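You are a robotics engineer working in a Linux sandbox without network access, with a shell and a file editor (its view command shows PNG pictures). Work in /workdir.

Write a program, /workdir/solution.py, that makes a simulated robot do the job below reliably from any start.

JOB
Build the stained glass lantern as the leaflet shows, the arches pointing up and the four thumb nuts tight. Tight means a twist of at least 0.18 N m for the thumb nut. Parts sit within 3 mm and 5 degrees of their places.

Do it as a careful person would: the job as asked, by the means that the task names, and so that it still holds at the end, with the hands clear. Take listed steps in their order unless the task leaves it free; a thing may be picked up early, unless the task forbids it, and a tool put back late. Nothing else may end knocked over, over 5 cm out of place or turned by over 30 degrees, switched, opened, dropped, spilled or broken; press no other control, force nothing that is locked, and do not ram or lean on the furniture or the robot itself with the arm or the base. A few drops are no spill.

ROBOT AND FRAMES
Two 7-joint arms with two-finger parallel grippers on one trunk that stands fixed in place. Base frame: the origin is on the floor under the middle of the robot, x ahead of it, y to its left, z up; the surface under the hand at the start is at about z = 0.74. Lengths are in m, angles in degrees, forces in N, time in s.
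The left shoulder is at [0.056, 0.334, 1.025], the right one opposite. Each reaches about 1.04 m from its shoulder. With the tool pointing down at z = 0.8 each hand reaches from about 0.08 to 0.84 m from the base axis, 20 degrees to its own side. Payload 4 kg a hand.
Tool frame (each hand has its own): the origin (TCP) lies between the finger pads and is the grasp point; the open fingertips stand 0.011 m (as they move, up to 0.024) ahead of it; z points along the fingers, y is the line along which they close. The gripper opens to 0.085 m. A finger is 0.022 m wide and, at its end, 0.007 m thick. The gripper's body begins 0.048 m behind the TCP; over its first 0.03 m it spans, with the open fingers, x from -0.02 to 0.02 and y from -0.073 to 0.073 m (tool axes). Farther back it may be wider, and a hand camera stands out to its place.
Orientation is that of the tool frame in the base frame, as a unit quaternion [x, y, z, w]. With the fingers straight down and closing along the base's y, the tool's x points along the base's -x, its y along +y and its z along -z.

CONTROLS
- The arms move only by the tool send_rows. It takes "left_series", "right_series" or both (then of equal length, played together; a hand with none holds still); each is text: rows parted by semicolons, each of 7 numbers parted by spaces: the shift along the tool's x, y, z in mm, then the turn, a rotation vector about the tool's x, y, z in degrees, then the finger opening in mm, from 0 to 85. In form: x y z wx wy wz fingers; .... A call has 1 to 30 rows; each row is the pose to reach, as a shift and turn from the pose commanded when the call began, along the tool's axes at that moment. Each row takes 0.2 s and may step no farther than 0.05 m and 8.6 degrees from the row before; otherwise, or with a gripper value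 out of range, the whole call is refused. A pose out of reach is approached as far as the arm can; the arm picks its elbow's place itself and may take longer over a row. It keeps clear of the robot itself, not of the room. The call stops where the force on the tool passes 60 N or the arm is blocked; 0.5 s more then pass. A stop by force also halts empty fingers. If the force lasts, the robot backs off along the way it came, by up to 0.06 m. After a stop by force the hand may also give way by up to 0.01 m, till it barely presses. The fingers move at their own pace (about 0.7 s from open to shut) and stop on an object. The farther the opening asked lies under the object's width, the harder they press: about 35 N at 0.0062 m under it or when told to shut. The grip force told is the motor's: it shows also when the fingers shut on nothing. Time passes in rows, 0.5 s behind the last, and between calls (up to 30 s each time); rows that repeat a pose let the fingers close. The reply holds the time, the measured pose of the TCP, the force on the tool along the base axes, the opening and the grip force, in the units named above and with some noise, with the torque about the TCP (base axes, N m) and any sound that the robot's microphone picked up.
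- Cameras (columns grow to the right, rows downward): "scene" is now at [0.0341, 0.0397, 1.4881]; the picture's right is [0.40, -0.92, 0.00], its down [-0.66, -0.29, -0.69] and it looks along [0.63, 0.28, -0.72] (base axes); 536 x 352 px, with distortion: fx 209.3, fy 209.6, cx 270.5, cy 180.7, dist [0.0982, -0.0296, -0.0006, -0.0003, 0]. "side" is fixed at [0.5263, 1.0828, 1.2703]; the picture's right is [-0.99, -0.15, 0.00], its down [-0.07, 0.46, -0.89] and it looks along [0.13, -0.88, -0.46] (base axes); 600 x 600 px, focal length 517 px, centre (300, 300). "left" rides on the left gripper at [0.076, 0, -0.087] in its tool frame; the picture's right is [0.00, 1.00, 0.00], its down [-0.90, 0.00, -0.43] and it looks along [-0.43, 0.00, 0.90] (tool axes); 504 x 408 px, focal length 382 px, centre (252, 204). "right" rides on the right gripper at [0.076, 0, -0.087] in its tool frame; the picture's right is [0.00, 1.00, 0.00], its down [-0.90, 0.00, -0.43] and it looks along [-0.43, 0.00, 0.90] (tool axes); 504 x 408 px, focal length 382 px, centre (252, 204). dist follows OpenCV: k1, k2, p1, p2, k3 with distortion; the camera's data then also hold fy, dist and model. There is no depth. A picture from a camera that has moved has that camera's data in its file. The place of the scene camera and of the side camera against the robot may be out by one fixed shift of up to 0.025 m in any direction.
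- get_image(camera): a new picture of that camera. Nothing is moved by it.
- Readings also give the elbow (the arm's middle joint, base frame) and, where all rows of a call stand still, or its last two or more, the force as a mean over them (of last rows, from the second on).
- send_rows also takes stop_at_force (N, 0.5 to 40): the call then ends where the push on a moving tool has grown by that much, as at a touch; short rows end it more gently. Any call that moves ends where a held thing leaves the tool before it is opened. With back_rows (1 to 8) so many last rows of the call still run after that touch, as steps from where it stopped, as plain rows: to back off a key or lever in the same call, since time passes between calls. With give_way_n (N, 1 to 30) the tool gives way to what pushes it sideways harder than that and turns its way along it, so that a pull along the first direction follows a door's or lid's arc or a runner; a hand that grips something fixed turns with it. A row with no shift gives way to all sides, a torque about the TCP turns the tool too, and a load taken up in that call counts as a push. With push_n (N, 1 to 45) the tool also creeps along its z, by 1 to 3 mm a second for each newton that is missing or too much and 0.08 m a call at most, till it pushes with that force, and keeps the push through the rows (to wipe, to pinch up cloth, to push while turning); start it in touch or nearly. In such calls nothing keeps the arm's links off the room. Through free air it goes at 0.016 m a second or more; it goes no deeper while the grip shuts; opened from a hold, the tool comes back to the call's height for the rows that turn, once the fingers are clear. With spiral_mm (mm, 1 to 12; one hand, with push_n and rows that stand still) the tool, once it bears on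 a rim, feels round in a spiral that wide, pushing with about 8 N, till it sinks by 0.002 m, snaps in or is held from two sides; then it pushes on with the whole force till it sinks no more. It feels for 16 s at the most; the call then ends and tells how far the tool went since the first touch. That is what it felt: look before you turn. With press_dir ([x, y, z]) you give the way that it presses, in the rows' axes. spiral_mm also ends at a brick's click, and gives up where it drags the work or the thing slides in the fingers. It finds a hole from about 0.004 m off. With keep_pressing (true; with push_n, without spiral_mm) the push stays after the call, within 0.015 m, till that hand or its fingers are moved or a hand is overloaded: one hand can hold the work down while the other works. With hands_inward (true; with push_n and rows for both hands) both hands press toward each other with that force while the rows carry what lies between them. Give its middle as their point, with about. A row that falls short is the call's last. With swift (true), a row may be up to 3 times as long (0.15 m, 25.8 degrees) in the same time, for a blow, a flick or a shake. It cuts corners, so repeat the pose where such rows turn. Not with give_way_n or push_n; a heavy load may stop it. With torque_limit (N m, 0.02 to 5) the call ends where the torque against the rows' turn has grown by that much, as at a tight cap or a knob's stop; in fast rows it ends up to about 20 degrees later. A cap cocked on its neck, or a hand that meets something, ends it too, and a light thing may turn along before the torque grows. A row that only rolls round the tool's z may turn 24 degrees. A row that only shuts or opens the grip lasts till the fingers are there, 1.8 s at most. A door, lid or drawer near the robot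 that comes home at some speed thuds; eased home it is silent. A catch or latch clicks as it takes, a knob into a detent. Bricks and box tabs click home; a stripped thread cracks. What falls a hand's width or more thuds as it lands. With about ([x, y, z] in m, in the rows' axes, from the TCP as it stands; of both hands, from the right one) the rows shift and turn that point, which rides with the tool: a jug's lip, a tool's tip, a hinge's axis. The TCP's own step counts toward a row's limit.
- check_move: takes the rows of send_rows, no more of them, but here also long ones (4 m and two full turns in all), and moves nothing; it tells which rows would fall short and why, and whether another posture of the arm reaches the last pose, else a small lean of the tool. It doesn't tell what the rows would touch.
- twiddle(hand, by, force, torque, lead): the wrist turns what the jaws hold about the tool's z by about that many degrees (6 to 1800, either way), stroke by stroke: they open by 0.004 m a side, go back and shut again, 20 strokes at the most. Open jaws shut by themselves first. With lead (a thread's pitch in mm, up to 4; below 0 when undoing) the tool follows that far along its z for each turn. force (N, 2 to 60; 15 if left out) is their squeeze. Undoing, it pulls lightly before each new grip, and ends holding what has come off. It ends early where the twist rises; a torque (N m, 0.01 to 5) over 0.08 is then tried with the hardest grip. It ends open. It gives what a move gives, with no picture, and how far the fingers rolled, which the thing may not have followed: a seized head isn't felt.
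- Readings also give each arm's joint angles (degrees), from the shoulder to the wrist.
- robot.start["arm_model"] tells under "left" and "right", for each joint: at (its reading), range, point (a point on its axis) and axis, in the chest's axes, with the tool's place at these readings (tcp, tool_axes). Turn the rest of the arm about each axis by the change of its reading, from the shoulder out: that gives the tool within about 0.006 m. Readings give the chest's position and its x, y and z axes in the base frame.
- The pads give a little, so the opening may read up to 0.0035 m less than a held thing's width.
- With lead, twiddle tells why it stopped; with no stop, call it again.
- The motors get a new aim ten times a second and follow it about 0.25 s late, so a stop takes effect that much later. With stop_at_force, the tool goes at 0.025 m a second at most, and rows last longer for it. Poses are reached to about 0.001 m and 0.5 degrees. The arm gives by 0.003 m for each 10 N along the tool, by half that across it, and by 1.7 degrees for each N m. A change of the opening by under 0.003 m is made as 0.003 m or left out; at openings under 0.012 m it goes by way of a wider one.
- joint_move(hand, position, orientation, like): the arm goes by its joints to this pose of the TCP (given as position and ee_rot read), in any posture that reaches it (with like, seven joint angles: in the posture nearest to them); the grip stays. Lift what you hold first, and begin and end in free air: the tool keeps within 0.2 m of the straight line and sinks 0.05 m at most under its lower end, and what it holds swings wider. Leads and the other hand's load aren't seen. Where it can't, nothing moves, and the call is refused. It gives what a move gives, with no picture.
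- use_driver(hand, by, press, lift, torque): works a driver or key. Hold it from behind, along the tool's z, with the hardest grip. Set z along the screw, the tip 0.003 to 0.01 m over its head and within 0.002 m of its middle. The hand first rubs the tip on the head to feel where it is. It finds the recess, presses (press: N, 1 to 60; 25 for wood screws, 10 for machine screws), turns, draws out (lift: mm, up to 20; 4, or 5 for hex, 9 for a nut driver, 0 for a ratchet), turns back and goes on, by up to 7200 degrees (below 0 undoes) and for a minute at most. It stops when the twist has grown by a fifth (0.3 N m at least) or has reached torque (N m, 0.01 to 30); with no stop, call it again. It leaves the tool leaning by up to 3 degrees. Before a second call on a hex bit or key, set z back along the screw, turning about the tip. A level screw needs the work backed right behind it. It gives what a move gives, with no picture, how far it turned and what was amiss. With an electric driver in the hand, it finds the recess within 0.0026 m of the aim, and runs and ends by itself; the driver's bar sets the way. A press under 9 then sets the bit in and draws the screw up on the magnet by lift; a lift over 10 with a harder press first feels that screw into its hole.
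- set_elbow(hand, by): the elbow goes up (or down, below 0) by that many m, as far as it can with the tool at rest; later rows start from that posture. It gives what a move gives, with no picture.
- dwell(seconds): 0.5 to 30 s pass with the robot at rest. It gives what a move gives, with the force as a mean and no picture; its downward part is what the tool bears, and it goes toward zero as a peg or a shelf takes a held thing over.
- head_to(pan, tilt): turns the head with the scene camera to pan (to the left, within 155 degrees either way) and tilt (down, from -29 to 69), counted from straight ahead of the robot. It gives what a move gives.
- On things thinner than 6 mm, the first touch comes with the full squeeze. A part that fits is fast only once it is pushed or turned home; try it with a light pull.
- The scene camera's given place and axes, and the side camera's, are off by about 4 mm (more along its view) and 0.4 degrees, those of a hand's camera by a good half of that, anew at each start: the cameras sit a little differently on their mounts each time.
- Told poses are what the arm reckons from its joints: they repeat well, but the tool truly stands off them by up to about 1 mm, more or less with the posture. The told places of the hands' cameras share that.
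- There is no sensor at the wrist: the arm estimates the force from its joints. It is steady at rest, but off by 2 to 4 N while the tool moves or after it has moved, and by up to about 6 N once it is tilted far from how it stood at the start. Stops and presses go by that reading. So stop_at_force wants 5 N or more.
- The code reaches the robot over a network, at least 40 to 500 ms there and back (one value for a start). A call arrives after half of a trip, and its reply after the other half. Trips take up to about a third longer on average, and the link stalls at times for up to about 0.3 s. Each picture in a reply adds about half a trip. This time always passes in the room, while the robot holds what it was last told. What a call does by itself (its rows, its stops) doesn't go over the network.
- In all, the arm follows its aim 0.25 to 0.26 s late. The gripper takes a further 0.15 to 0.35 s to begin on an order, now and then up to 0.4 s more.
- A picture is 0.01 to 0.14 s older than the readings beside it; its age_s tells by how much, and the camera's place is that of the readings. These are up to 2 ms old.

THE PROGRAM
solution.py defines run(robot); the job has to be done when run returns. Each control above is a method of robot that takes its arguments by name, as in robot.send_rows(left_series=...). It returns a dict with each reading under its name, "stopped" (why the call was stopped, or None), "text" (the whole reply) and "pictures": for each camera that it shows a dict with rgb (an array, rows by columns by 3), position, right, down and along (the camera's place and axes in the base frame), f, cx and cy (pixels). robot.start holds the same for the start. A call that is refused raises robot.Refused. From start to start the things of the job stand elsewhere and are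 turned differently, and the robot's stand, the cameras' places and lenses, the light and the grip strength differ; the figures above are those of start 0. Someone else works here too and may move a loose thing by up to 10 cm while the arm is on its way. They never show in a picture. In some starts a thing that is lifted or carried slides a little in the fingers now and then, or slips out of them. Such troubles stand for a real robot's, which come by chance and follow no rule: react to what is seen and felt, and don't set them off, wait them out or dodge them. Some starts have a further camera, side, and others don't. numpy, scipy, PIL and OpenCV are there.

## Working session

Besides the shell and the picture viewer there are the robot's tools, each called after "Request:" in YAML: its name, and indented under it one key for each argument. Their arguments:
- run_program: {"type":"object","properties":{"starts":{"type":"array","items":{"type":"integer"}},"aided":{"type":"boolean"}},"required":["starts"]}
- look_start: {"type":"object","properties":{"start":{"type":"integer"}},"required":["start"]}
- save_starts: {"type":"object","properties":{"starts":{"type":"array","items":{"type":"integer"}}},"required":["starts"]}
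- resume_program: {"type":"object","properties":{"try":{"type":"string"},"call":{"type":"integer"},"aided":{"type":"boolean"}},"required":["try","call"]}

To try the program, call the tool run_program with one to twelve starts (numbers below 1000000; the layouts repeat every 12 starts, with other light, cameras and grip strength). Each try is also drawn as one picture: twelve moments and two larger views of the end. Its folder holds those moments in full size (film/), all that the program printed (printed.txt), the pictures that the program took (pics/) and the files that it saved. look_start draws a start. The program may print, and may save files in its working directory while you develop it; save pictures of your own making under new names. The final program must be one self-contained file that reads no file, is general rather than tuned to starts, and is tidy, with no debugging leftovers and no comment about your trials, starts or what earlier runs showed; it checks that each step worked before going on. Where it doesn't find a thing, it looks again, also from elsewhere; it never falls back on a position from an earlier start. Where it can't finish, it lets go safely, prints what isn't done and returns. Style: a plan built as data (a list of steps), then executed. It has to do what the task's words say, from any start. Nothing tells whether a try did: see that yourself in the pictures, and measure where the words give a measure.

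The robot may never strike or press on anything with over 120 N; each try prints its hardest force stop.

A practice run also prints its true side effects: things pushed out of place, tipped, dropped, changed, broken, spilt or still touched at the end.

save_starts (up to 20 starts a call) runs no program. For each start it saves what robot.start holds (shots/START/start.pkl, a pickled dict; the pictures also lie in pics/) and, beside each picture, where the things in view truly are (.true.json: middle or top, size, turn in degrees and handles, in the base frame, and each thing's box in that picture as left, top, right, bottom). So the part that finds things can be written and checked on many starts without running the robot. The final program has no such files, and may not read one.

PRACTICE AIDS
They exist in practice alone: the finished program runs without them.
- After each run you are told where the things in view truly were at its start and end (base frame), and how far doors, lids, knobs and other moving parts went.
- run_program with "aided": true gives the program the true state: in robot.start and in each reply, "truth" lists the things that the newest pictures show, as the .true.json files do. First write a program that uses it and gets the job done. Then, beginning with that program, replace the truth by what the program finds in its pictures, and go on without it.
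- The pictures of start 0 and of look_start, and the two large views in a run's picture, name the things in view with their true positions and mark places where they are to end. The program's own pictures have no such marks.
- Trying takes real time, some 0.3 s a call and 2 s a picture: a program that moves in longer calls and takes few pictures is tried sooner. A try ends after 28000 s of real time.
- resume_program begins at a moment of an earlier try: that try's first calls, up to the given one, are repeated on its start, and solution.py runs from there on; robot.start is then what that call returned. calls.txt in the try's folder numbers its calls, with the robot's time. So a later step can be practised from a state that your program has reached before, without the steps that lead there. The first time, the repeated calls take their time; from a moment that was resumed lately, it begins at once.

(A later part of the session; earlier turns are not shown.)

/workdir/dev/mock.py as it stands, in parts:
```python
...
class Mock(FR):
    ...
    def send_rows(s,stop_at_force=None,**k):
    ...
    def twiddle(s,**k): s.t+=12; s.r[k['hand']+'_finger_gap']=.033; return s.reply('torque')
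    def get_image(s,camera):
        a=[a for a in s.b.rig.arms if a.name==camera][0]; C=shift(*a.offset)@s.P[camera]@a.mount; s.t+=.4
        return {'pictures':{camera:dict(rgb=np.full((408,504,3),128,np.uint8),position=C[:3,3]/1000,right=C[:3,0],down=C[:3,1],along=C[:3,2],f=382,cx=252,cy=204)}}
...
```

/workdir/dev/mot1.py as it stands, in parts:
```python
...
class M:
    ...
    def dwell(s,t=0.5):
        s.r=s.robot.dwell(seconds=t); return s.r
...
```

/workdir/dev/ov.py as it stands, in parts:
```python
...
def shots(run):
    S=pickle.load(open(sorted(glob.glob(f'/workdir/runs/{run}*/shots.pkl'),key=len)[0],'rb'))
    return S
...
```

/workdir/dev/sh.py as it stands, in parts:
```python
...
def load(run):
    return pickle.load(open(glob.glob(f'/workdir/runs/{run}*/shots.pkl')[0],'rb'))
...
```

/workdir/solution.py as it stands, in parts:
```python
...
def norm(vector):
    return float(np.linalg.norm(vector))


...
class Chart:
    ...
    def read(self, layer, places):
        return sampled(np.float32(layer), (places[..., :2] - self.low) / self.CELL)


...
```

```bash
cd /workdir && sed -n 236,266p runs/016_start62/log.txt | cut -c1-230; echo; sed -n 316,328p runs/016_start62/log.txt | cut -c1-230; sed -n 354,366p runs/016_start62/log.txt | cut -c1-230
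python3 - <<'EOF'
import pickle,numpy as np
for n,c in ((67,347),(65,425),(62,324),(62,431),(62,502)):
    S=pickle.load(open(f'/workdir/runs/016_start{n}/states.pkl','rb')); r=pickle.loads(S[c])['reading']; print(n,c,r['text'][:900]); print()
EOF
```

```text
   fit v104 thumb nut 0.95 n 88 d [-2.21 -2.79 -0.02  0.    0.   -0.  ] at [487.83 315.06 739.98   0.     0.    -0.  ]
   fit v105 thumb nut 0.90 n 89 d [ 0.14 -0.23 -0.28  0.   -0.   -0.  ] at [487.97 314.83 739.72   0.     0.    -0.  ]
   take ('left', 'tilt 0 roll 2 bend 31 spare 299 gap 25.5', array([ 0.6, -2.4,  0.4]), array([-21.4,  46.4, -35.8, 108.7,  42.6,  39.2, -40.4]), 'call', 308)
   fit v106 thumb nut 0.82 n 100 d [ 0.08 -0.07  0.02 -0.02  0.24  0.  ] at [564.71 159.56 896.55  -0.21  -0.57   9.64]
   best v106 thumb nut 0.86 d [ 0.09 -0.11  0.   -0.18  0.35  0.03]
   see_load ('slide', array([-0.  ,  0.06, -0.49, -0.02, -0.24, -0.  ]))
   fit v106 base 0.79 n 221 d [ 0.41 -0.39  0.32 -0.   -0.   -0.  ] at [602.76 212.33 739.39   0.    -0.     9.6 ]
   fit v107 base 0.79 n 189 d [-0.09  0.16 -0.44 -0.   -0.   -0.11] at [602.67 212.49 739.56  -0.    -0.     9.5 ]
   fit v108 base 0.79 n 175 d [ 0.01  0.   -0.38 -0.   -0.    0.  ] at [602.68 212.5  739.62  -0.    -0.     9.5 ]
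   fit v109 base 0.78 n 171 d [-0.05 -0.13 -0.31 -0.   -0.    0.1 ] at [602.64 212.37 739.69  -0.    -0.     9.6 ]
   align (array([-0.32,  0.11, -0.11,  0.02,  0.03,  0.06]), 'spare 162', array([-0.8, -1.1, -1. ]), 'call', 318)
   lower ('11.0 went 4.50', 'F', array([ 0. , -0.9, -0.8]), 'stopped in row 10 (left hand): the force on the tool changed by as much as was asked; the ')
   >> twiddle None 950.0 [0.564, 0.1586, 0.8977] t 686.6
   >> twiddle None 890.0 [0.5645, 0.1583, 0.8958] t 758.4
   >> twiddle None 720.0 [0.5646, 0.1583, 0.8955] t 821.0
   >> twiddle None 550.0 [0.5641, 0.1587, 0.896] t 882.0
   >> twiddle None 321.0 [0.5651, 0.1588, 0.8971] t 946.2
!! TROUBLE in mount : a thumb nut does not get tight | call 324 v 110
* free_hands | call 324 v 110 t 946.2
* find_again thumb nut | call 327 v 110 t 950.9
   search ('thumb nut', True, 'v110-114', 'mid', array([564.48, 159.6 , 882.13]), 'lean 0 low 127.3', 'in', 'base', '')
   search ('thumb nut', True, 'v115-119', 'mid', array([564.41, 159.88, 881.82]), 'lean 0 low 127.0', 'in', 'base', '')
* mount thumb nut | call 347 v 120 t 991.5
   fit v120 base 0.92 n 320 d [-0.1  -0.4  -0.35 -0.    0.   -0.15] at [602.5  212.13 739.34   0.     0.     9.38]
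   fit v120 thumb nut 0.96 n 72 d [ 0.13  0.17 -0.01 -0.11  0.12  0.  ] at [564.33 159.8  867.06   0.08   0.01 123.2 ]
   fit v121 base 0.90 n 300 d [ 0.15  0.22 -0.18 -0.   -0.    0.03] at [602.65 212.36 739.52   0.     0.     9.41]
   fit v121 thumb nut 0.92 n 73 d [ 0.01  0.04 -0.   -0.07  0.1   0.  ] at [564.51 160.05 867.06   0.01   0.11 123.23]
   take ('left', 'tilt 0 roll 37 bend 61 spare 169 gap 25.8', array([-1.2, -0.8, -0.7]), array([ 12.7,  38.5, -10. ,  81.2,   7. ,  60.9, -42.4]), 'call', 354)
   >> twiddle None 950.0 [0.5641, 0.1585, 0.8943] t 1089.2
   >> twiddle None 720.0 [0.5634, 0.1591, 0.8953] t 1151.8
   >> twiddle the twist at the wrist rose to the torque asked for 460.0 [0.5644, 0.1575, 0.8952] t 1225.9

!! TROUBLE in mount : a thumb nut does not get tight | call 431 v 142
* free_hands | call 431 v 142 t 1905.5
* find_again thumb nut | call 434 v 142 t 1910.3
   search ('thumb nut', True, 'v142-146', 'mid', array([640.13, 265.69, 882.16]), 'lean 1 low 127.3', 'in', 'base', '')
   search ('thumb nut', True, 'v147-151', 'mid', array([640.14, 265.76, 881.99]), 'lean 0 low 127.2', 'in', 'base', '')
* mount thumb nut | call 454 v 152 t 1955.0
   fit v152 base 0.86 n 1029 d [-0.21 -0.31 -0.39 -0.    0.   -0.02] at [602.1  212.31 739.05   0.    -0.     9.23]
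   fit v152 thumb nut 0.93 n 88 d [ 0.3   0.18 -0.01 -0.13  0.17  0.  ] at [640.21 265.6  867.23  -0.21   0.33   9.23]
   fit v153 base 0.85 n 978 d [-0.21 -0.13 -0.03 -0.    0.    0.07] at [601.89 212.18 739.4    0.    -0.     9.3 ]
   fit v153 thumb nut 0.88 n 88 d [ 0.03  0.03 -0.01  0.06  0.06 -0.  ] at [639.97 265.55 867.22  -0.16   0.39   9.3 ]
   take ('left', 'tilt 0 roll 16 bend 68 spare 120 gap 25.5', array([-0.5,  1.3,  1.2]), array([  0.7,  45.2, -11.2,  68.1,   8.5,  67.6, -21.2]), 'call', 461)
   >> twiddle the twist at the wrist rose to the torque asked for 212.0 [0.6406, 0.264, 0.8934] t 2019.1
   fit v154 base 0.81 n 1017 d [ 0.18  0.49 -0.61 -0.   -0.   -0.02] at [602.08 212.68 739.39  -0.    -0.     9.27]
!! TROUBLE in mount : a thumb nut does not get tight | call 502 v 163
* free_hands | call 502 v 163 t 2436.1
* find_again thumb nut | call 506 v 163 t 2451.1
   search ('thumb nut', True, 'v163-167', 'mid', array([548.43, 250.89, 882.27]), 'lean 0 low 127.5', 'in', 'base', '')
   search ('thumb nut', True, 'v168-172', 'mid', array([548.52, 251.06, 881.88]), 'lean 0 low 127.1', 'in', 'base', '')
* mount thumb nut | call 526 v 173 t 2491.5
   fit v173 base 0.91 n 374 d [-0.29 -0.43 -0.39 -0.   -0.   -0.24] at [601.44 212.35 739.05  -0.     0.     9.17]
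   fit v173 thumb nut 0.96 n 89 d [ 0.08 -0.04 -0.   -0.    0.23  0.  ] at [548.47 250.85 867.13   0.16   0.19   9.17]
   fit v174 base 0.85 n 349 d [ 0.16  0.04  0.08 -0.   -0.   -0.07] at [601.6  212.39 739.52  -0.     0.     9.1 ]
   fit v174 thumb nut 0.90 n 90 d [-0.05 -0.04 -0.02 -0.15 -0.16 -0.  ] at [548.62 250.92 867.11   0.02   0.03   9.1 ]
   take ('left', 'tilt 0 roll 3 bend 57 spare 204 gap 25.8', array([ 0.1, -2.2,  0.7]), array([15.5, 33.7, 10. , 90. , -6.7, 57.1,  2.5]), 'call', 533)
   >> twiddle the twist at the wrist rose to the torque asked for 571.0 [0.5481, 0.2504, 0.894] t 2585.4
   fit v175 base 0.86 n 345 d [-0.08  0.79 -0.27 -0.   -0.    0.34] at [601.52 213.18 739.73  -0.    -0.     9.43]
67 347 time: 885.8
left_position: [0.6092, 0.2253, 0.8918]
left_ee_rot: [0.895, -0.446, 0.005, -0.003]
left_force: [-0.3, -0.8, -0.1]
left_mean force: [-0.32, -0.73, -0.13]
left_wrist_torque: [0.16, -0.11, 0.1]
left_finger_gap: 0.0
left_gripper_force: 17.8
left_joint angles: [-20.7, 71.8, -91.4, 74.5, 73.4, 95.6, -1.9]
left_elbow: [0.428, 0.482, 1.1619]
right_position: [0.3993, -0.5189, 1.0989]
right_ee_rot: [1.0, 0.0, -0.001, 0.0]
right_force: [0.3, -0.7, 0.2]
right_mean force: [0.25, -0.66, 0.33]
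right_wrist_torque: [-0.01, -0.28, 0.15]
right_finger_gap: 0.0852
right_gripper_force: 0.1
right_joint angles: [16.6, 14.5, 60.3, 86.6, -12.6, 86.2, 43.8]
right_elbow: [0.1692, -0.3069, 1.4311]
chest position: [0.0001, 0.0, 1.0249]
chest axes: [[1.0, 0.0, 0.0], [0.0, 1.0, 0.0], [0.0, 0.0, 1.0]]
head pan, tilt: [11.5, 50.2]
fingers rolled: 0.0
strokes: 0
stopped: the grip shut on nothing

65 425 time: 1653.4
left_position: [0.5969, 0.2179, 0.8895]
left_ee_rot: [0.885, -0.465, -0.007, -0.013]
left_force: [-0.1, -0.3, 1.5]
left_mean force: [-0.13, -0.36, 1.51]
left_wrist_torque: [-0.06, 0.01, 0.02]
left_finger_gap: 0.0
left_gripper_force: 19.7
left_joint angles: [-19.5, 69.4, -87.4, 75.8, 70.3, 94.0, -0.8]
left_elbow: [0.4251, 0.471, 1.1791]
right_position: [0.3999, -0.5194, 1.0993]
right_ee_rot: [1.0, 0.001, 0.0, 0.0]
right_force: [-2.9, -3.0, 0.1]
right_mean force: [-2.87, -3.06, 0.08]
right_wrist_torque: [0.37, -0.61, -0.05]
right_finger_gap: 0.0851
right_gripper_force: 0.0
right_joint angles: [3.0, 11.6, 40.8, 86.1, -7.5, 85.1, 38.0]
right_elbow: [0.1492, -0.332, 1.4362]
chest position: [0.0001, 0.0, 1.0248]
chest axes: [[1.0, 0.0, 0.0], [0.0, 1.0, 0.0], [0.0, 0.0, 1.0]]
head pan, tilt: [13.2, 53.8]
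fingers rolled: 0.0
strokes: 0
stopped: the grip shut on nothing

62 324 time: 946.2
left_position: [0.5651, 0.1588, 0.8971]
left_ee_rot: [0.001, 1.0, -0.003, 0.007]
left_force: [-1.7, -0.3, -1.6]
left_mean force: [-1.64, -0.55, -1.43]
left_wrist_torque: [0.16, -0.26, 0.16]
left_finger_gap: 0.0395
left_gripper_force: 0.0
left_joint angles: [-4.9, 44.8, -43.6, 80.9, 32.2, 66.2, 137.1]
left_elbow: [0.352, 0.362, 1.3271]
right_position: [0.4003, -0.5194, 1.0984]
right_ee_rot: [1.0, -0.002, 0.002, -0.001]
right_force: [0.2, -0.9, -2.5]
right_mean force: [0.2, -0.9, -2.53]
right_wrist_torque: [0.12, -0.13, 0.04]
right_finger_gap: 0.0851
right_gripper_force: 0.1
right_joint angles: [12.5, 13.4, 54.3, 86.5, -11.0, 85.6, 41.7]
right_elbow: [0.1619, -0.316, 1.4331]
chest position: [0.0001, 0.0, 1.0248]
chest axes: [[1.0, 0.0, 0.0], [0.0, 1.0, 0.0], [0.0, 0.0, 1.0]]
head pan, tilt: [25.1, 53.1]
fingers rolled: 321.0
strokes: 7

62 431 time: 1905.5
left_position: [0.6396, 0.2651, 0.8968]
left_ee_rot: [0.776, -0.631, 0.006, -0.004]
left_force: [0.8, -0.7, 0.4]
left_mean force: [0.88, -0.63, 0.4]
left_wrist_torque: [0.13, 0.1, 0.28]
left_finger_gap: 0.0388
left_gripper_force: 0.2
left_joint angles: [-2.0, 44.9, -16.6, 69.2, 12.7, 66.8, 63.6]
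left_elbow: [0.355, 0.346, 1.3239]
right_position: [0.4003, -0.5194, 1.0984]
right_ee_rot: [1.0, -0.002, 0.002, -0.001]
right_force: [0.4, -0.5, -0.4]
right_mean force: [0.42, -0.44, -0.42]
right_wrist_torque: [0.09, -0.06, -0.17]
right_finger_gap: 0.0851
right_gripper_force: 0.0
right_joint angles: [11.5, 13.1, 52.8, 86.5, -10.6, 85.5, 41.2]
right_elbow: [0.16, -0.318, 1.433]
chest position: [0.0001, 0.0, 1.0248]
chest axes: [[1.0, 0.0, 0.0], [0.0, 1.0, 0.0], [0.0, 0.0, 1.0]]
head pan, tilt: [25.1, 53.1]
fingers rolled: 718.0
strokes: 7

62 502 time: 2436.1
left_position: [0.5488, 0.2497, 0.8956]
left_ee_rot: [0.318, 0.948, -0.001, 0.005]
left_force: [-0.8, -1.4, 0.5]
left_mean force: [-1.14, -1.61, 0.51]
left_wrist_torque: [0.29, -0.17, 0.21]
left_finger_gap: 0.0391
left_gripper_force: 0.2
left_joint angles: [-21.9, 45.4, -55.4, 88.9, 39.7, 66.5, 175.6]
left_elbow: [0.332, 0.4479, 1.324]
right_position: [0.4003, -0.5194, 1.0984]
right_ee_rot: [1.0, -0.002, 0.002, -0.001]
right_force: [0.3, -1.1, -0.7]
right_mean force: [0.31, -1.09, -0.63]
right_wrist_torque: [0.27, -0.08, -0.15]
right_finger_gap: 0.0851
right_gripper_force: 0.1
right_joint angles: [11.0, 13.0, 52.1, 86.5, -10.4, 85.4, 41.0]
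right_elbow: [0.1591, -0.3189, 1.434]
chest position: [0.0001, 0.0, 1.0248]
chest axes: [[1.0, 0.0, 0.0], [0.0, 1.0, 0.0], [0.0, 0.0, 1.0]]
head pan, tilt: [25.1, 53.1]
fingers rolled: 541.0
strokes: 7
```

```bash
cd /workdir && python3 - <<'EOF'
import pickle,numpy as np
s=pickle.load(open('shots/0/start.pkl','rb')); print(s['arm_model']['left']); 
EOF
grep -h "take (" runs/016_start6[0-9]/log.txt | awk '{print $11}' | sort | uniq -c | sort -rn | head -30
```

```text
{'at': [-40.7, 28.34, -72.09, 89.02, 27.12, 82.41, 146.97], 'range': [[-175.0, 175.0], [-126.0, 126.0], [-175.0, 175.0], [2.0, 145.0], [-175.0, 175.0], [-117.0, 117.0], [-175.0, 175.0]], 'point': [[0.06, 0.33, -0.1284], [0.0565, 0.3341, 0.0], [0.1281, 0.404, 0.1852], [0.201, 0.4642, 0.3732], [0.3716, 0.3468, 0.3488], [0.4596, 0.2895, 0.3349], [0.4597, 0.2893, 0.1675]], 'axis': [[0.0, 0.0, -1.0], [-0.6521, 0.7581, 0.0], [0.3599, 0.3096, 0.8801], [0.4344, 0.7793, -0.4517], [0.8317, -0.5395, -0.131], [0.5442, 0.8389, 0.0002], [0.001, -0.0005, -1.0]], 'slides': [False, False, False, False, False, False, False], 'tcp': [0.4598, 0.2892, 0.0254], 'tool_axes': [[-1.0, -0.0011, -0.001], [-0.0011, 1.0, -0.0005], [0.001, -0.0005, -1.0]]}
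    166 gap
```

```bash
cd /workdir && grep twiddle runs/016_start62/calls.txt | head -5; cat > dev/x_torque.py <<'EOF'
import numpy as np
from scipy.spatial.transform import Rotation
def run(robot):
    R=robot.start; print(R['text'][:520]); out=[]
    def rows(angles,gap,z=0,**k):
        return robot.send_rows(left_series=';'.join(f'0 0 {z} 0 0 {a} {gap}' for a in angles),**k)
    def nut(r):
        p=np.array(r['left_position']); t=[x for x in robot.get_image(camera='left').get('truth',[]) if 'nut' in x['name']]
        x=min(t,key=lambda x:np.linalg.norm(np.array(x['centre'])-p),default=None)
        return x and (x['yaw'],x['centre'][2])
    def show(tag,r,pic=True):
        m=Rotation.from_quat(r['left_ee_rot']).as_matrix()
        s='%s t %.0f yaw %.1f j7 %.1f Tz %.2f F %s gap %.1f grip %.1f z %.1f %s %s'%(tag,r['time'],np.degrees(np.arctan2(m[1,0],m[0,0])),r['left_joint angles'][6],r['left_wrist_torque'][2],r['left_force'],r['left_finger_gap']*1000,r['left_gripper_force'],r['left_position'][2]*1000,nut(r) if pic else '',r['stopped'] or '')
        out.append(s); return r
    def back(r,goal):
        d=goal-r['left_joint angles'][6]; n=int(abs(d)/20)+1
        return show('back',rows([d*(i+1)/n for i in range(n)],42))
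    r=show('start',R); r=show('open',rows([0],42))
    for stroke in range(4):
        r=back(r,-100); r=show('shut',rows([0],0))
        if stroke<3:
            r=show('turn',rows(np.arange(1,21)*10.,0,torque_limit=0.1))
            if not r['stopped']: r=show('open',rows([0],42)); continue
        for i in range(16): r=show('step',rows([4,4],0))
        r=show('open',rows([0],42)); break
    r=back(r,-60); r=show('shut',rows([0],0))
    r=show('lim.2',rows(np.arange(1,21)*2.,0,torque_limit=0.2)); r=show('open',rows([0],42)); r=show('shut',rows([0],0))
    r=show('lim.3',rows(np.arange(1,21)*2.,0,torque_limit=0.3)); r=show('open',rows([0],42)); r=show('shut',rows([0],0))
    for i in range(10): r=show('undo',rows([-2,-2],0))
    r=show('open',rows([0],42))
    open('log.txt','w').write('\n'.join(out)+'\n')
EOF
cp dev/x_torque.py solution.py
```

```text
320 686.6 s twiddle
321 758.4 s twiddle
322 821.0 s twiddle
323 882.0 s twiddle
324 946.2 s twiddle
```

Request:
resume_program:
  try: "016_start62"
  call: 321
  aided: true

```text
start 62: the program ran to its end; ended at 829 s after 89 calls; force stops 0; side effects: none; picture: runs/017_start62/film.png
truly, at the start (base frame, m): lantern base middle [0.602, 0.211, 0.807], turned 10.0 degrees; corner post middle [0.54, 0.058, 0.801], turned -73.0 degrees; corner post middle [0.559, -0.005, 0.801], turned -73.0 degrees; corner post middle [0.603, 0.077, 0.801], turned -73.0 degrees; corner post middle [0.622, 0.014, 0.801], turned -73.0 degrees; candle middle [0.763, -0.012, 0.765], turned -76.0 degrees; blue pane middle [0.654, 0.367, 0.798], turned -91.0 degrees; red pane middle [0.55, 0.369, 0.798], turned -91.0 degrees; green pane middle [0.706, 0.366, 0.798], turned -91.0 degrees; yellow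 pane middle [0.602, 0.368, 0.798], turned -91.0 degrees; crown plate middle [0.612, 0.505, 0.749], turned 171.0 degrees; lantern roof middle [0.752, 0.189, 0.775], turned -179.0 degrees; thumb nut middle [0.742, 0.086, 0.754], turned 73.0 degrees; thumb nut middle [0.871, -0.04, 0.754], turned 23.0 degrees; thumb nut middle [0.488, 0.314, 0.754], turned -11.0 degrees; thumb nut middle [0.532, -0.181, 0.754], turned 180.0 degrees
truly, at the end (base frame, m): lantern base middle [0.602, 0.211, 0.807], turned 10.0 degrees; corner post middle [0.565, 0.159, 0.808], turned 10.0 degrees; corner post middle [0.64, 0.265, 0.808], turned 10.0 degrees; corner post middle [0.656, 0.174, 0.808], turned -80.0 degrees; corner post middle [0.549, 0.25, 0.808], turned 10.0 degrees; candle middle [0.602, 0.212, 0.783], turned -159.0 degrees; blue pane middle [0.61, 0.167, 0.81], turned -171.0 degrees; red pane middle [0.648, 0.22, 0.81], turned 100.0 degrees; green pane middle [0.594, 0.257, 0.81], turned -171.0 degrees; yellow pane middle [0.558, 0.204, 0.81], turned 100.0 degrees; crown plate middle [0.602, 0.212, 0.872], turned 100.0 degrees; lantern roof middle [0.752, 0.189, 0.775], turned -179.0 degrees; thumb nut middle [0.742, 0.086, 0.754], turned 73.0 degrees; thumb nut middle [0.871, -0.04, 0.754], turned 23.0 degrees; thumb nut middle [0.564, 0.159, 0.881], turned 4.0 degrees; thumb nut middle [0.532, -0.181, 0.754], turned 180.0 degrees
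time: 758.4
left_position: [0.5644, 0.1583, 0.8958]
left_ee_rot: [0.26, 0.965, 0.003, 0.006]
left_force: [0.8, 0.3, 0.1]
left_mean force: [0.76, 0.25, 0.14]
left_wrist_torque: [0.05, 0.12, 0.07]
left_finger_gap: 0.0384
left_gripper_force: 0.0
left_joint angles: [-7.7, 47.7, -51.1, 80.7, 38.6, 69.1, 162.6]
left_elbow: [0.3641, 0.3789, 1.3119]
right_position: [0.4003, -0.5193, 1.0985]
right_ee_rot: [1.0, -0.002, 0.002, -0.001]
right_force: [1.0, -1.2, -0.8]
right_mean force: [1.02, -1.13, -0.74]
right_wrist_torque: [
```

```bash
cd /workdir && cat runs/017_start62/log.txt | cut -c1-200
```

```text
start t 758 yaw 149.8 j7 162.6 Tz 0.07 F [0.8, 0.3, 0.1] gap 38.4 grip 0.0 z 895.8 (-45.0, 0.882) 
open t 760 yaw 149.8 j7 162.6 Tz 0.07 F [0.5, 0.3, 0.3] gap 42.6 grip 0.0 z 895.8 (-45.0, 0.882) 
back t 764 yaw 52.5 j7 -36.5 Tz 0.16 F [0.6, -1.9, -0.4] gap 42.6 grip 0.1 z 895.6 (-45.0, 0.882) 
shut t 766 yaw 52.7 j7 -36.6 Tz 0.21 F [-1.1, 0.1, 1.6] gap 25.5 grip 19.1 z 895.9 (-45.0, 0.882) 
turn t 771 yaw -148.0 j7 137.3 Tz 0.22 F [-3.3, -1.4, -0.2] gap 25.5 grip 19.9 z 895.2 (114.0, 0.882) 
open t 773 yaw -147.5 j7 137.0 Tz 0.07 F [-0.3, -0.7, 0.3] gap 42.2 grip 0.0 z 895.5 (114.0, 0.882) 
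back t 777 yaw 89.6 j7 -66.0 Tz 0.16 F [-0.9, -1.0, -1.0] gap 42.2 grip 0.0 z 895.6 (114.0, 0.882) 
shut t 778 yaw 89.5 j7 -66.0 Tz 0.18 F [-2.7, -1.1, -0.6] gap 25.8 grip 19.7 z 896.1 (114.0, 0.882) 
turn t 782 yaw -25.0 j7 37.2 Tz 0.15 F [-1.3, -1.3, -0.3] gap 25.5 grip 19.1 z 895.7 (-4.0, 0.881) stopped in row 13 (left hand): the torque grew by the amount asked; the commanded pose is now the mea
step t 783 yaw -28.5 j7 40.8 Tz 0.26 F [0.7, -1.8, 0.0] gap 25.5 grip 19.2 z 895.7 (-7.0, 0.881) 
step t 784 yaw -32.4 j7 44.2 Tz 0.24 F [0.8, -0.5, -0.3] gap 25.8 grip 19.5 z 895.6 (-7.0, 0.881) 
step t 785 yaw -36.6 j7 47.8 Tz 0.15 F [0.0, -0.9, -0.3] gap 25.8 grip 20.2 z 895.6 (-7.0, 0.881) 
step t 786 yaw -40.8 j7 51.3 Tz 0.26 F [0.0, -1.2, -0.1] gap 25.8 grip 19.8 z 895.5 (-7.0, 0.881) 
step t 788 yaw -44.6 j7 54.5 Tz 0.27 F [0.2, 0.0, -0.6] gap 25.5 grip 19.8 z 895.5 (-7.0, 0.881) 
step t 789 yaw -48.7 j7 58.0 Tz 0.23 F [-1.2, -1.9, -0.1] gap 25.5 grip 19.3 z 895.5 (-7.0, 0.881) 
step t 790 yaw -52.3 j7 61.8 Tz 0.29 F [0.1, -1.6, 0.4] gap 25.1 grip 19.9 z 895.5 (-7.0, 0.881) 
step t 791 yaw -56.4 j7 65.3 Tz 0.44 F [0.3, -1.2, 0.3] gap 25.1 grip 20.0 z 895.5 (-9.0, 0.881) 
step t 792 yaw -60.3 j7 68.3 Tz 0.48 F [1.2, -1.3, 0.9] gap 25.5 grip 19.7 z 895.5 (-9.0, 0.881) 
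step t 793 yaw -64.5 j7 71.9 Tz 0.39 F [-0.7, -0.8, 0.3] gap 25.8 grip 19.6 z 895.4 (-9.0, 0.881) 
step t 795 yaw -68.7 j7 75.5 Tz 0.23 F [-0.4, 0.0, 0.5] gap 25.8 grip 20.0 z 895.4 (-10.0, 0.881) 
step t 796 yaw -72.6 j7 78.8 Tz 0.29 F [-0.6, -0.5, 0.2] gap 25.8 grip 19.7 z 895.3 (-10.0, 0.881) 
step t 797 yaw -76.5 j7 82.7 Tz 0.25 F [0.2, -1.1, -0.9] gap 25.5 grip 20.0 z 895.3 (-10.0, 0.881) 
step t 798 yaw -80.8 j7 86.3 Tz 0.22 F [-0.8, -0.6, -0.3] gap 25.5 grip 19.5 z 895.3 (-10.0, 0.881) 
step t 799 yaw -84.6 j7 89.5 Tz 0.21 F [-1.0, -2.6, -0.7] gap 25.1 grip 20.3 z 895.2 (-10.0, 0.881) 
step t 800 yaw -88.4 j7 92.9 Tz 0.28 F [-2.4, -2.1, 0.1] gap 25.5 grip 19.7 z 895.1 (-10.0, 0.881) 
open t 802 yaw -88.5 j7 92.8 Tz 0.02 F [-0.2, -2.0, -0.7] gap 41.4 grip 0.1 z 895.4 (-10.0, 0.881) 
back t 805 yaw 64.0 j7 -40.3 Tz 0.17 F [1.1, -1.7, 0.3] gap 41.4 grip 0.0 z 896.0 (-10.0, 0.881) 
shut t 807 yaw 64.2 j7 -40.4 Tz 0.14 F [-1.7, -0.6, 0.1] gap 25.1 grip 19.4 z 896.0 (-10.0, 0.881) 
lim.2 t 808 yaw 63.8 j7 -40.2 Tz 0.06 F [-0.3, -0.8, 0.4] gap 25.1 grip 19.6 z 896.0 (-10.0, 0.881) stopped in row 2 (left hand): the torque grew by the amount asked; the commanded pose is now the mea
open t 809 yaw 63.8 j7 -40.2 Tz 0.06 F [0.1, -1.4, 0.4] gap 41.4 grip 0.1 z 896.1 (-10.0, 0.881) 
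shut t 812 yaw 63.8 j7 -40.2 Tz 0.07 F [0.1, -1.3, 0.7] gap 25.1 grip 19.5 z 896.0 (-10.0, 0.881) 
lim.3 t 813 yaw 61.7 j7 -38.4 Tz 0.20 F [-0.8, -1.6, 0.3] gap 25.1 grip 20.2 z 896.0 (-10.0, 0.881) stopped in row 3 (left hand): the torque grew by the amount asked; the commanded pose is now the mea
open t 814 yaw 61.8 j7 -38.4 Tz 0.21 F [-0.5, -1.9, 0.4] gap 41.4 grip 0.1 z 896.0 (-10.0, 0.881) 
shut t 816 yaw 61.8 j7 -38.4 Tz 0.23 F [-0.3, -1.9, 0.3] gap 25.1 grip 19.4 z 896.1 (-10.0, 0.881) 
undo t 817 yaw 63.8 j7 -40.3 Tz -0.01 F [0.1, -1.6, -0.6] gap 25.1 grip 20.2 z 896.1 (-10.0, 0.881) 
undo t 818 yaw 65.5 j7 -42.0 Tz 0.00 F [0.8, -2.1, -0.4] gap 25.1 grip 19.4 z 896.1 (-10.0, 0.881) 
undo t 820 yaw 67.6 j7 -43.9 Tz -0.06 F [0.6, -1.1, -0.5] gap 25.1 grip 19.9 z 896.1 (-9.0, 0.881) 
undo t 821 yaw 69.5 j7 -45.8 Tz -0.07 F [0.3, -1.2, -0.7] gap 25.1 grip 19.8 z 896.1 (-8.0, 0.881) 
undo t 822 yaw 71.4 j7 -47.8 Tz 0.05 F [1.0, -0.8, -0.1] gap 25.1 grip 19.3 z 896.1 (-6.0, 0.881) 
undo t 823 yaw 73.5 j7 -49.7 Tz 0.00 F [0.3, -0.9, 1.3] gap 25.1 grip 19.9 z 896.1 (-4.0, 0.881) 
undo t 824 yaw 75.7 j7 -51.7 Tz 0.08 F [0.9, -0.6, -0.8] gap 25.1 grip 19.7 z 896.1 (-2.0, 0.881) 
undo t 825 yaw 77.7 j7 -53.3 Tz -0.02 F [0.3, -1.3, -1.4] gap 25.1 grip 19.9 z 896.1 (0.0, 0.881) 
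undo t 826 yaw 79.7 j7 -55.3 Tz -0.01 F [0.6, -0.4, -1.2] gap 25.1 grip 19.2 z 896.1 (2.0, 0.881) 
undo t 828 yaw 81.6 j7 -57.2 Tz 0.17 F [0.6, -1.3, -1.1] gap 25.1 grip 20.1 z 896.1 (4.0, 0.881) 
open t 829 yaw 81.6 j7 -57.2 Tz 0.23 F [0.7, -1.2, -0.9] gap 41.4 grip 0.1 z 896.1 (4.0, 0.881) 
```

```bash
cd /workdir && python3 - <<'EOF'
s=open('dev/x_torque.py').read()
s=s[:s.index("    r=show('start',R)")]+'''    def static(k):
        rows([0],0); r=rows([k/2,k,k,k,k,k,k],0); a=np.mean([robot.dwell(seconds=.5)['left_wrist_torque'][2] for _ in range(2)]); g=r['left_finger_gap']
        rows([0],32); r=robot.dwell(seconds=.5); b=np.mean([r['left_wrist_torque'][2],robot.dwell(seconds=.5)['left_wrist_torque'][2]])
        out.append('static %+.0f: twist %.2f (%.2f-%.2f) gap %.1f nut %s'%(k,a-b,a,b,g*1000,nut(r))); return r
    r=show('start',R)
    for i in range(5):
        r=back(r,-100); r=show('twiddle',robot.twiddle(hand='left',by=200,force=20,torque=0.28,lead=1)); out.append('   %s %s %s %s'%(r.get('fingers rolled'),r.get('strokes'),r['left_joint angles'],r['left_position']))
    r=back(r,-60)
    for i in range(8): r=static(7)
    for i in range(8): r=static(-5)
    for i in range(14): r=static(4)
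    open('log.txt','w').write('\\n'.join(out)+'\\n')
'''
open('solution.py','w').write(s.replace("print(R['text'][:520]); ",""))
EOF
python3 - <<'EOF'
import pickle,glob,numpy as np
for d in sorted(glob.glob('/workdir/runs/01[346]_start*')):
    S=pickle.load(open(d+'/shots.pkl','rb')); g=[s['r'][s['h']+'_gripper_force'] for s in S if s['r'][s['h']+'_gripper_force']>5]
    print(d[-2:],round(np.median(g)) if g else '-',end=' | ')
EOF
```

```text
36 40 | 37 36 | 38 34 | 39 23 | 40 40 | 41 40 | 42 - | 43 35 | 44 - | 45 20 | 46 23 | 47 30 | 48 42 | 49 27 | 50 27 | 51 31 | 52 42 | 53 - | 54 39 | 55 - | 56 41 | 57 32 | 58 27 | 59 31 | 60 20 | 61 33 | 62 20 | 63 - | 64 41 | 65 26 | 66 37 | 67 22 | 68 36 | 69 29 | 70 36 | 71 38 | 
```

Request:
resume_program:
  try: "016_start62"
  call: 321
  aided: true

```text
start 62: the program ran to its end; ended at 1130 s after 263 calls; force stops 0; side effects: none; picture: runs/018_start62/film.png
truly, at the start (base frame, m): lantern base middle [0.602, 0.211, 0.807], turned 10.0 degrees; corner post middle [0.54, 0.058, 0.801], turned -73.0 degrees; corner post middle [0.559, -0.005, 0.801], turned -73.0 degrees; corner post middle [0.603, 0.077, 0.801], turned -73.0 degrees; corner post middle [0.622, 0.014, 0.801], turned -73.0 degrees; candle middle [0.763, -0.012, 0.765], turned -76.0 degrees; blue pane middle [0.654, 0.367, 0.798], turned -91.0 degrees; red pane middle [0.55, 0.369, 0.798], turned -91.0 degrees; green pane middle [0.706, 0.366, 0.798], turned -91.0 degrees; yellow pane middle [0.602, 0.368, 0.798], turned -91.0 degrees; crown plate middle [0.612, 0.505, 0.749], turned 171.0 degrees; lantern roof middle [0.752, 0.189, 0.775], turned -179.0 degrees; thumb nut middle [0.742, 0.086, 0.754], turned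 73.0 degrees; thumb nut middle [0.871, -0.04, 0.754], turned 23.0 degrees; thumb nut middle [0.488, 0.314, 0.754], turned -11.0 degrees; thumb nut middle [0.532, -0.181, 0.754], turned 180.0 degrees
truly, at the end (base frame, m): lantern base middle [0.602, 0.211, 0.807], turned 10.0 degrees; corner post middle [0.565, 0.159, 0.808], turned 10.0 degrees; corner post middle [0.64, 0.265, 0.808], turned 10.0 degrees; corner post middle [0.656, 0.174, 0.808], turned -80.0 degrees; corner post middle [0.549, 0.25, 0.808], turned 10.0 degrees; candle middle [0.602, 0.212, 0.783], turned -159.0 degrees; blue pane middle [0.609, 0.167, 0.81], turned -171.0 degrees; red pane middle [0.648, 0.22, 0.81], turned 100.0 degrees; green pane middle [0.594, 0.257, 0.81], turned -171.0 degrees; yellow pane middle [0.558, 0.204, 0.81], turned 100.0 degrees; crown plate middle [0.602, 0.211, 0.872], turned 100.0 degrees; lantern roof middle [0.752, 0.189, 0.775], turned -179.0 degrees; thumb nut middle [0.742, 0.086, 0.754], turned 73.0 degrees; thumb nut middle [0.871, -0.04, 0.754], turned 23.0 degrees; thumb nut middle [0.564, 0.159, 0.881], turned -11.0 degrees; thumb nut middle [0.532, -0.181, 0.754], turned 180.0 degrees
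```

```bash
cd /workdir && cat runs/018_start62/log.txt | cut -c1-200
```

```text
start t 758 yaw 149.8 j7 162.6 Tz 0.07 F [0.8, 0.3, 0.1] gap 38.4 grip 0.0 z 895.8 (-45.0, 0.882) 
back t 763 yaw 52.7 j7 -36.5 Tz 0.17 F [0.9, -1.7, -0.8] gap 42.6 grip 0.0 z 895.5 (-45.0, 0.882) 
twiddle t 773 yaw -147.4 j7 119.0 Tz 0.14 F [1.0, -1.0, 0.1] gap 38.8 grip 0.2 z 895.2 (114.0, 0.882) 
   200.0 2 [9.3, 38.9, -16.7, 81.4, 12.4, 61.1, 119.0] [0.5634, 0.1582, 0.8952]
back t 778 yaw 71.3 j7 -52.0 Tz 0.13 F [0.4, -0.8, -0.6] gap 42.2 grip 0.0 z 895.4 (114.0, 0.882) 
twiddle t 798 yaw -68.6 j7 57.8 Tz 0.05 F [0.7, -1.3, -0.9] gap 38.4 grip 0.0 z 894.6 (-11.0, 0.881) 
   200.0 3 [28.0, 37.8, 15.3, 82.4, -10.1, 60.7, 57.8] [0.5641, 0.1585, 0.8946]
back t 801 yaw 89.0 j7 -66.2 Tz 0.10 F [0.0, -2.9, -0.7] gap 42.6 grip 0.1 z 894.9 (-11.0, 0.881) 
twiddle t 812 yaw -110.8 j7 88.9 Tz 0.25 F [1.1, -2.0, -0.4] gap 38.8 grip 0.0 z 893.9 (-11.0, 0.881) 
   200.0 2 [16.3, 37.9, -4.6, 81.6, 3.9, 60.5, 88.9] [0.5635, 0.1586, 0.8939]
back t 816 yaw 77.9 j7 -58.0 Tz 0.15 F [0.6, -1.1, -0.9] gap 42.2 grip 0.0 z 893.9 (-11.0, 0.881) 
twiddle t 836 yaw -120.9 j7 91.9 Tz 0.13 F [0.6, -1.0, 0.0] gap 39.9 grip 0.1 z 893.1 (-11.0, 0.881) 
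   200.0 3 [8.6, 39.2, -17.8, 81.4, 13.3, 61.2, 91.9] [0.5639, 0.159, 0.8931]
back t 840 yaw 70.8 j7 -50.6 Tz 0.08 F [0.2, -1.2, -0.7] gap 42.9 grip 0.0 z 893.2 (-11.0, 0.881) 
twiddle t 854 yaw -129.3 j7 97.4 Tz 0.19 F [1.7, -0.8, -1.0] gap 39.1 grip 0.0 z 893.1 (-12.0, 0.881) 
   200.0 2 [6.1, 40.0, -22.6, 81.2, 16.9, 61.9, 97.4] [0.5639, 0.1583, 0.8931]
back t 857 yaw 28.2 j7 -2.0 Tz 0.13 F [1.4, -2.1, -0.8] gap 42.6 grip 0.2 z 892.7 (-12.0, 0.881) 
static +7: twist 0.13 (0.24-0.11) gap 25.8 nut (-12.0, 0.881)
static +7: twist 0.15 (0.24-0.09) gap 25.8 nut (-12.0, 0.881)
static +7: twist -0.02 (0.11-0.13) gap 25.5 nut (-12.0, 0.881)
static +7: twist 0.17 (0.24-0.07) gap 25.1 nut (-12.0, 0.881)
static +7: twist 0.09 (0.28-0.19) gap 25.8 nut (-12.0, 0.881)
static +7: twist -0.02 (0.15-0.17) gap 25.8 nut (-12.0, 0.881)
static +7: twist -0.09 (0.04-0.13) gap 25.5 nut (-12.0, 0.881)
static +7: twist 0.24 (0.32-0.07) gap 25.1 nut (-12.0, 0.881)
static -5: twist -0.05 (0.06-0.11) gap 25.1 nut (-10.0, 0.881)
static -5: twist -0.04 (0.15-0.20) gap 25.1 nut (-5.0, 0.881)
static -5: twist -0.05 (0.19-0.24) gap 25.1 nut (0.0, 0.881)
static -5: twist -0.02 (0.22-0.24) gap 25.1 nut (5.0, 0.881)
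static -5: twist 0.04 (0.18-0.14) gap 25.1 nut (10.0, 0.881)
static -5: twist -0.02 (0.23-0.25) gap 25.1 nut (15.0, 0.881)
static -5: twist -0.02 (0.16-0.18) gap 25.1 nut (20.0, 0.882)
static -5: twist -0.08 (0.06-0.13) gap 25.1 nut (26.0, 0.882)
static +4: twist -0.01 (0.22-0.23) gap 25.1 nut (22.0, 0.882)
static +4: twist -0.02 (0.08-0.10) gap 25.1 nut (18.0, 0.882)
static +4: twist 0.01 (0.22-0.21) gap 25.1 nut (14.0, 0.881)
static +4: twist 0.01 (0.10-0.09) gap 25.1 nut (10.0, 0.881)
static +4: twist 0.00 (0.20-0.20) gap 25.1 nut (6.0, 0.881)
static +4: twist 0.05 (0.38-0.32) gap 25.1 nut (2.0, 0.881)
static +4: twist 0.09 (0.29-0.20) gap 25.1 nut (-1.0, 0.881)
static +4: twist 0.22 (0.27-0.05) gap 25.1 nut (-5.0, 0.881)
static +4: twist 0.07 (0.33-0.26) gap 25.1 nut (-8.0, 0.881)
static +4: twist 0.11 (0.26-0.14) gap 25.1 nut (-10.0, 0.881)
static +4: twist 0.10 (0.26-0.16) gap 25.5 nut (-11.0, 0.881)
static +4: twist 0.07 (0.14-0.07) gap 25.5 nut (-11.0, 0.881)
static +4: twist 0.04 (0.34-0.30) gap 25.8 nut (-11.0, 0.881)
static +4: twist 0.18 (0.35-0.17) gap 25.8 nut (-11.0, 0.881)
```

```bash
cd /workdir && python3 - <<'EOF'
s=open('dev/x_torque.py').read()
s=s[:s.index("    r=show('start',R)")]+'''    def spin(a,step,gap,**k):
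        n=int(abs(a)/step)+1; return rows([a*i/n for i in range(n+1)],gap,**k)
    def yaw(r):
        m=Rotation.from_quat(r['left_ee_rot']).as_matrix(); return np.degrees(np.arctan2(m[1,0],m[0,0]))
    def home(r,y=60): return spin(-((y-yaw(r))%360),20,36)
    def screw(r):
        count=0
        for i in range(8):
            r=home(r,60+i*7); r=show('probe',spin(200,8,0,torque_limit=0.2))
            if r['stopped']:
                r=home(r,61+i*7); r=show('firm',spin(56,2,0,torque_limit=0.35)); count+=1
            else: count=0
            if count==2: break
        return r
    r=screw(R)
    for rep in range(3):
        r=spin(0,20,36); r=home(r,-100); r=show('undo',spin(-150+rep*23,10,0)); r=spin(40,20,36); r=screw(r)
    r=home(r,30); r=show('undo',spin(-40,5,0))
    for rep in range(8):
        line=[]
        for i in range(17):
            r=rows([2],0); line.append('%.1f %.2f'%(yaw(r),r['left_wrist_torque'][2]))
        out.append('curve '+' '.join(line)+' | '+str(nut(r))); r=show('undo',spin(-34,5,0))
    open('log.txt','w').write('\\n'.join(out)+'\\n')
'''
open('solution.py','w').write(s.replace("print(R['text'][:520]); ",""))
EOF
```

```text
(no output)
```

Request:
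resume_program:
  try: "016_start62"
  call: 321
  aided: true

```text
start 62: the program ran to its end; ended at 1068 s after 238 calls; force stops 0; side effects: lantern nut is still touched; picture: runs/019_start62/film.png
truly, at the start (base frame, m): lantern base middle [0.602, 0.211, 0.807], turned 10.0 degrees; corner post middle [0.54, 0.058, 0.801], turned -73.0 degrees; corner post middle [0.559, -0.005, 0.801], turned -73.0 degrees; corner post middle [0.603, 0.077, 0.801], turned -73.0 degrees; corner post middle [0.622, 0.014, 0.801], turned -73.0 degrees; candle middle [0.763, -0.012, 0.765], turned -76.0 degrees; blue pane middle [0.654, 0.367, 0.798], turned -91.0 degrees; red pane middle [0.55, 0.369, 0.798], turned -91.0 degrees; green pane middle [0.706, 0.366, 0.798], turned -91.0 degrees; yellow pane middle [0.602, 0.368, 0.798], turned -91.0 degrees; crown plate middle [0.612, 0.505, 0.749], turned 171.0 degrees; lantern roof middle [0.752, 0.189, 0.775], turned -179.0 degrees; thumb nut middle [0.742, 0.086, 0.754], turned 73.0 degrees; thumb nut middle [0.871, -0.04, 0.754], turned 23.0 degrees; thumb nut middle [0.488, 0.314, 0.754], turned -11.0 degrees; thumb nut middle [0.532, -0.181, 0.754], turned 180.0 degrees
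truly, at the end (base frame, m): lantern base middle [0.602, 0.211, 0.807], turned 10.0 degrees; corner post middle [0.565, 0.159, 0.808], turned 10.0 degrees; corner post middle [0.656, 0.174, 0.808], turned -80.0 degrees; corner post middle [0.549, 0.25, 0.808], turned 10.0 degrees; candle middle [0.602, 0.212, 0.783], turned -159.0 degrees; blue pane middle [0.61, 0.167, 0.81], turned -171.0 degrees; red pane middle [0.648, 0.22, 0.81], turned 100.0 degrees; yellow pane middle [0.558, 0.204, 0.81], turned 100.0 degrees; crown plate middle [0.603, 0.211, 0.872], turned 100.0 degrees; lantern roof middle [0.752, 0.189, 0.775], turned -179.0 degrees; thumb nut middle [0.742, 0.086, 0.754], turned 73.0 degrees; thumb nut middle [0.871, -0.04, 0.754], turned 23.0 degrees; thumb nut middle [0.565, 0.159, 0.881], turned -12.0 degrees; thumb nut middle [0.532, -0.181, 0.754], turned 180.0 degrees; post block middle [0.581, 0.036, 0.75], turned -73.0 degrees; pane rack middle [0.628, 0.367, 0.751], turned -91.0 degrees
```

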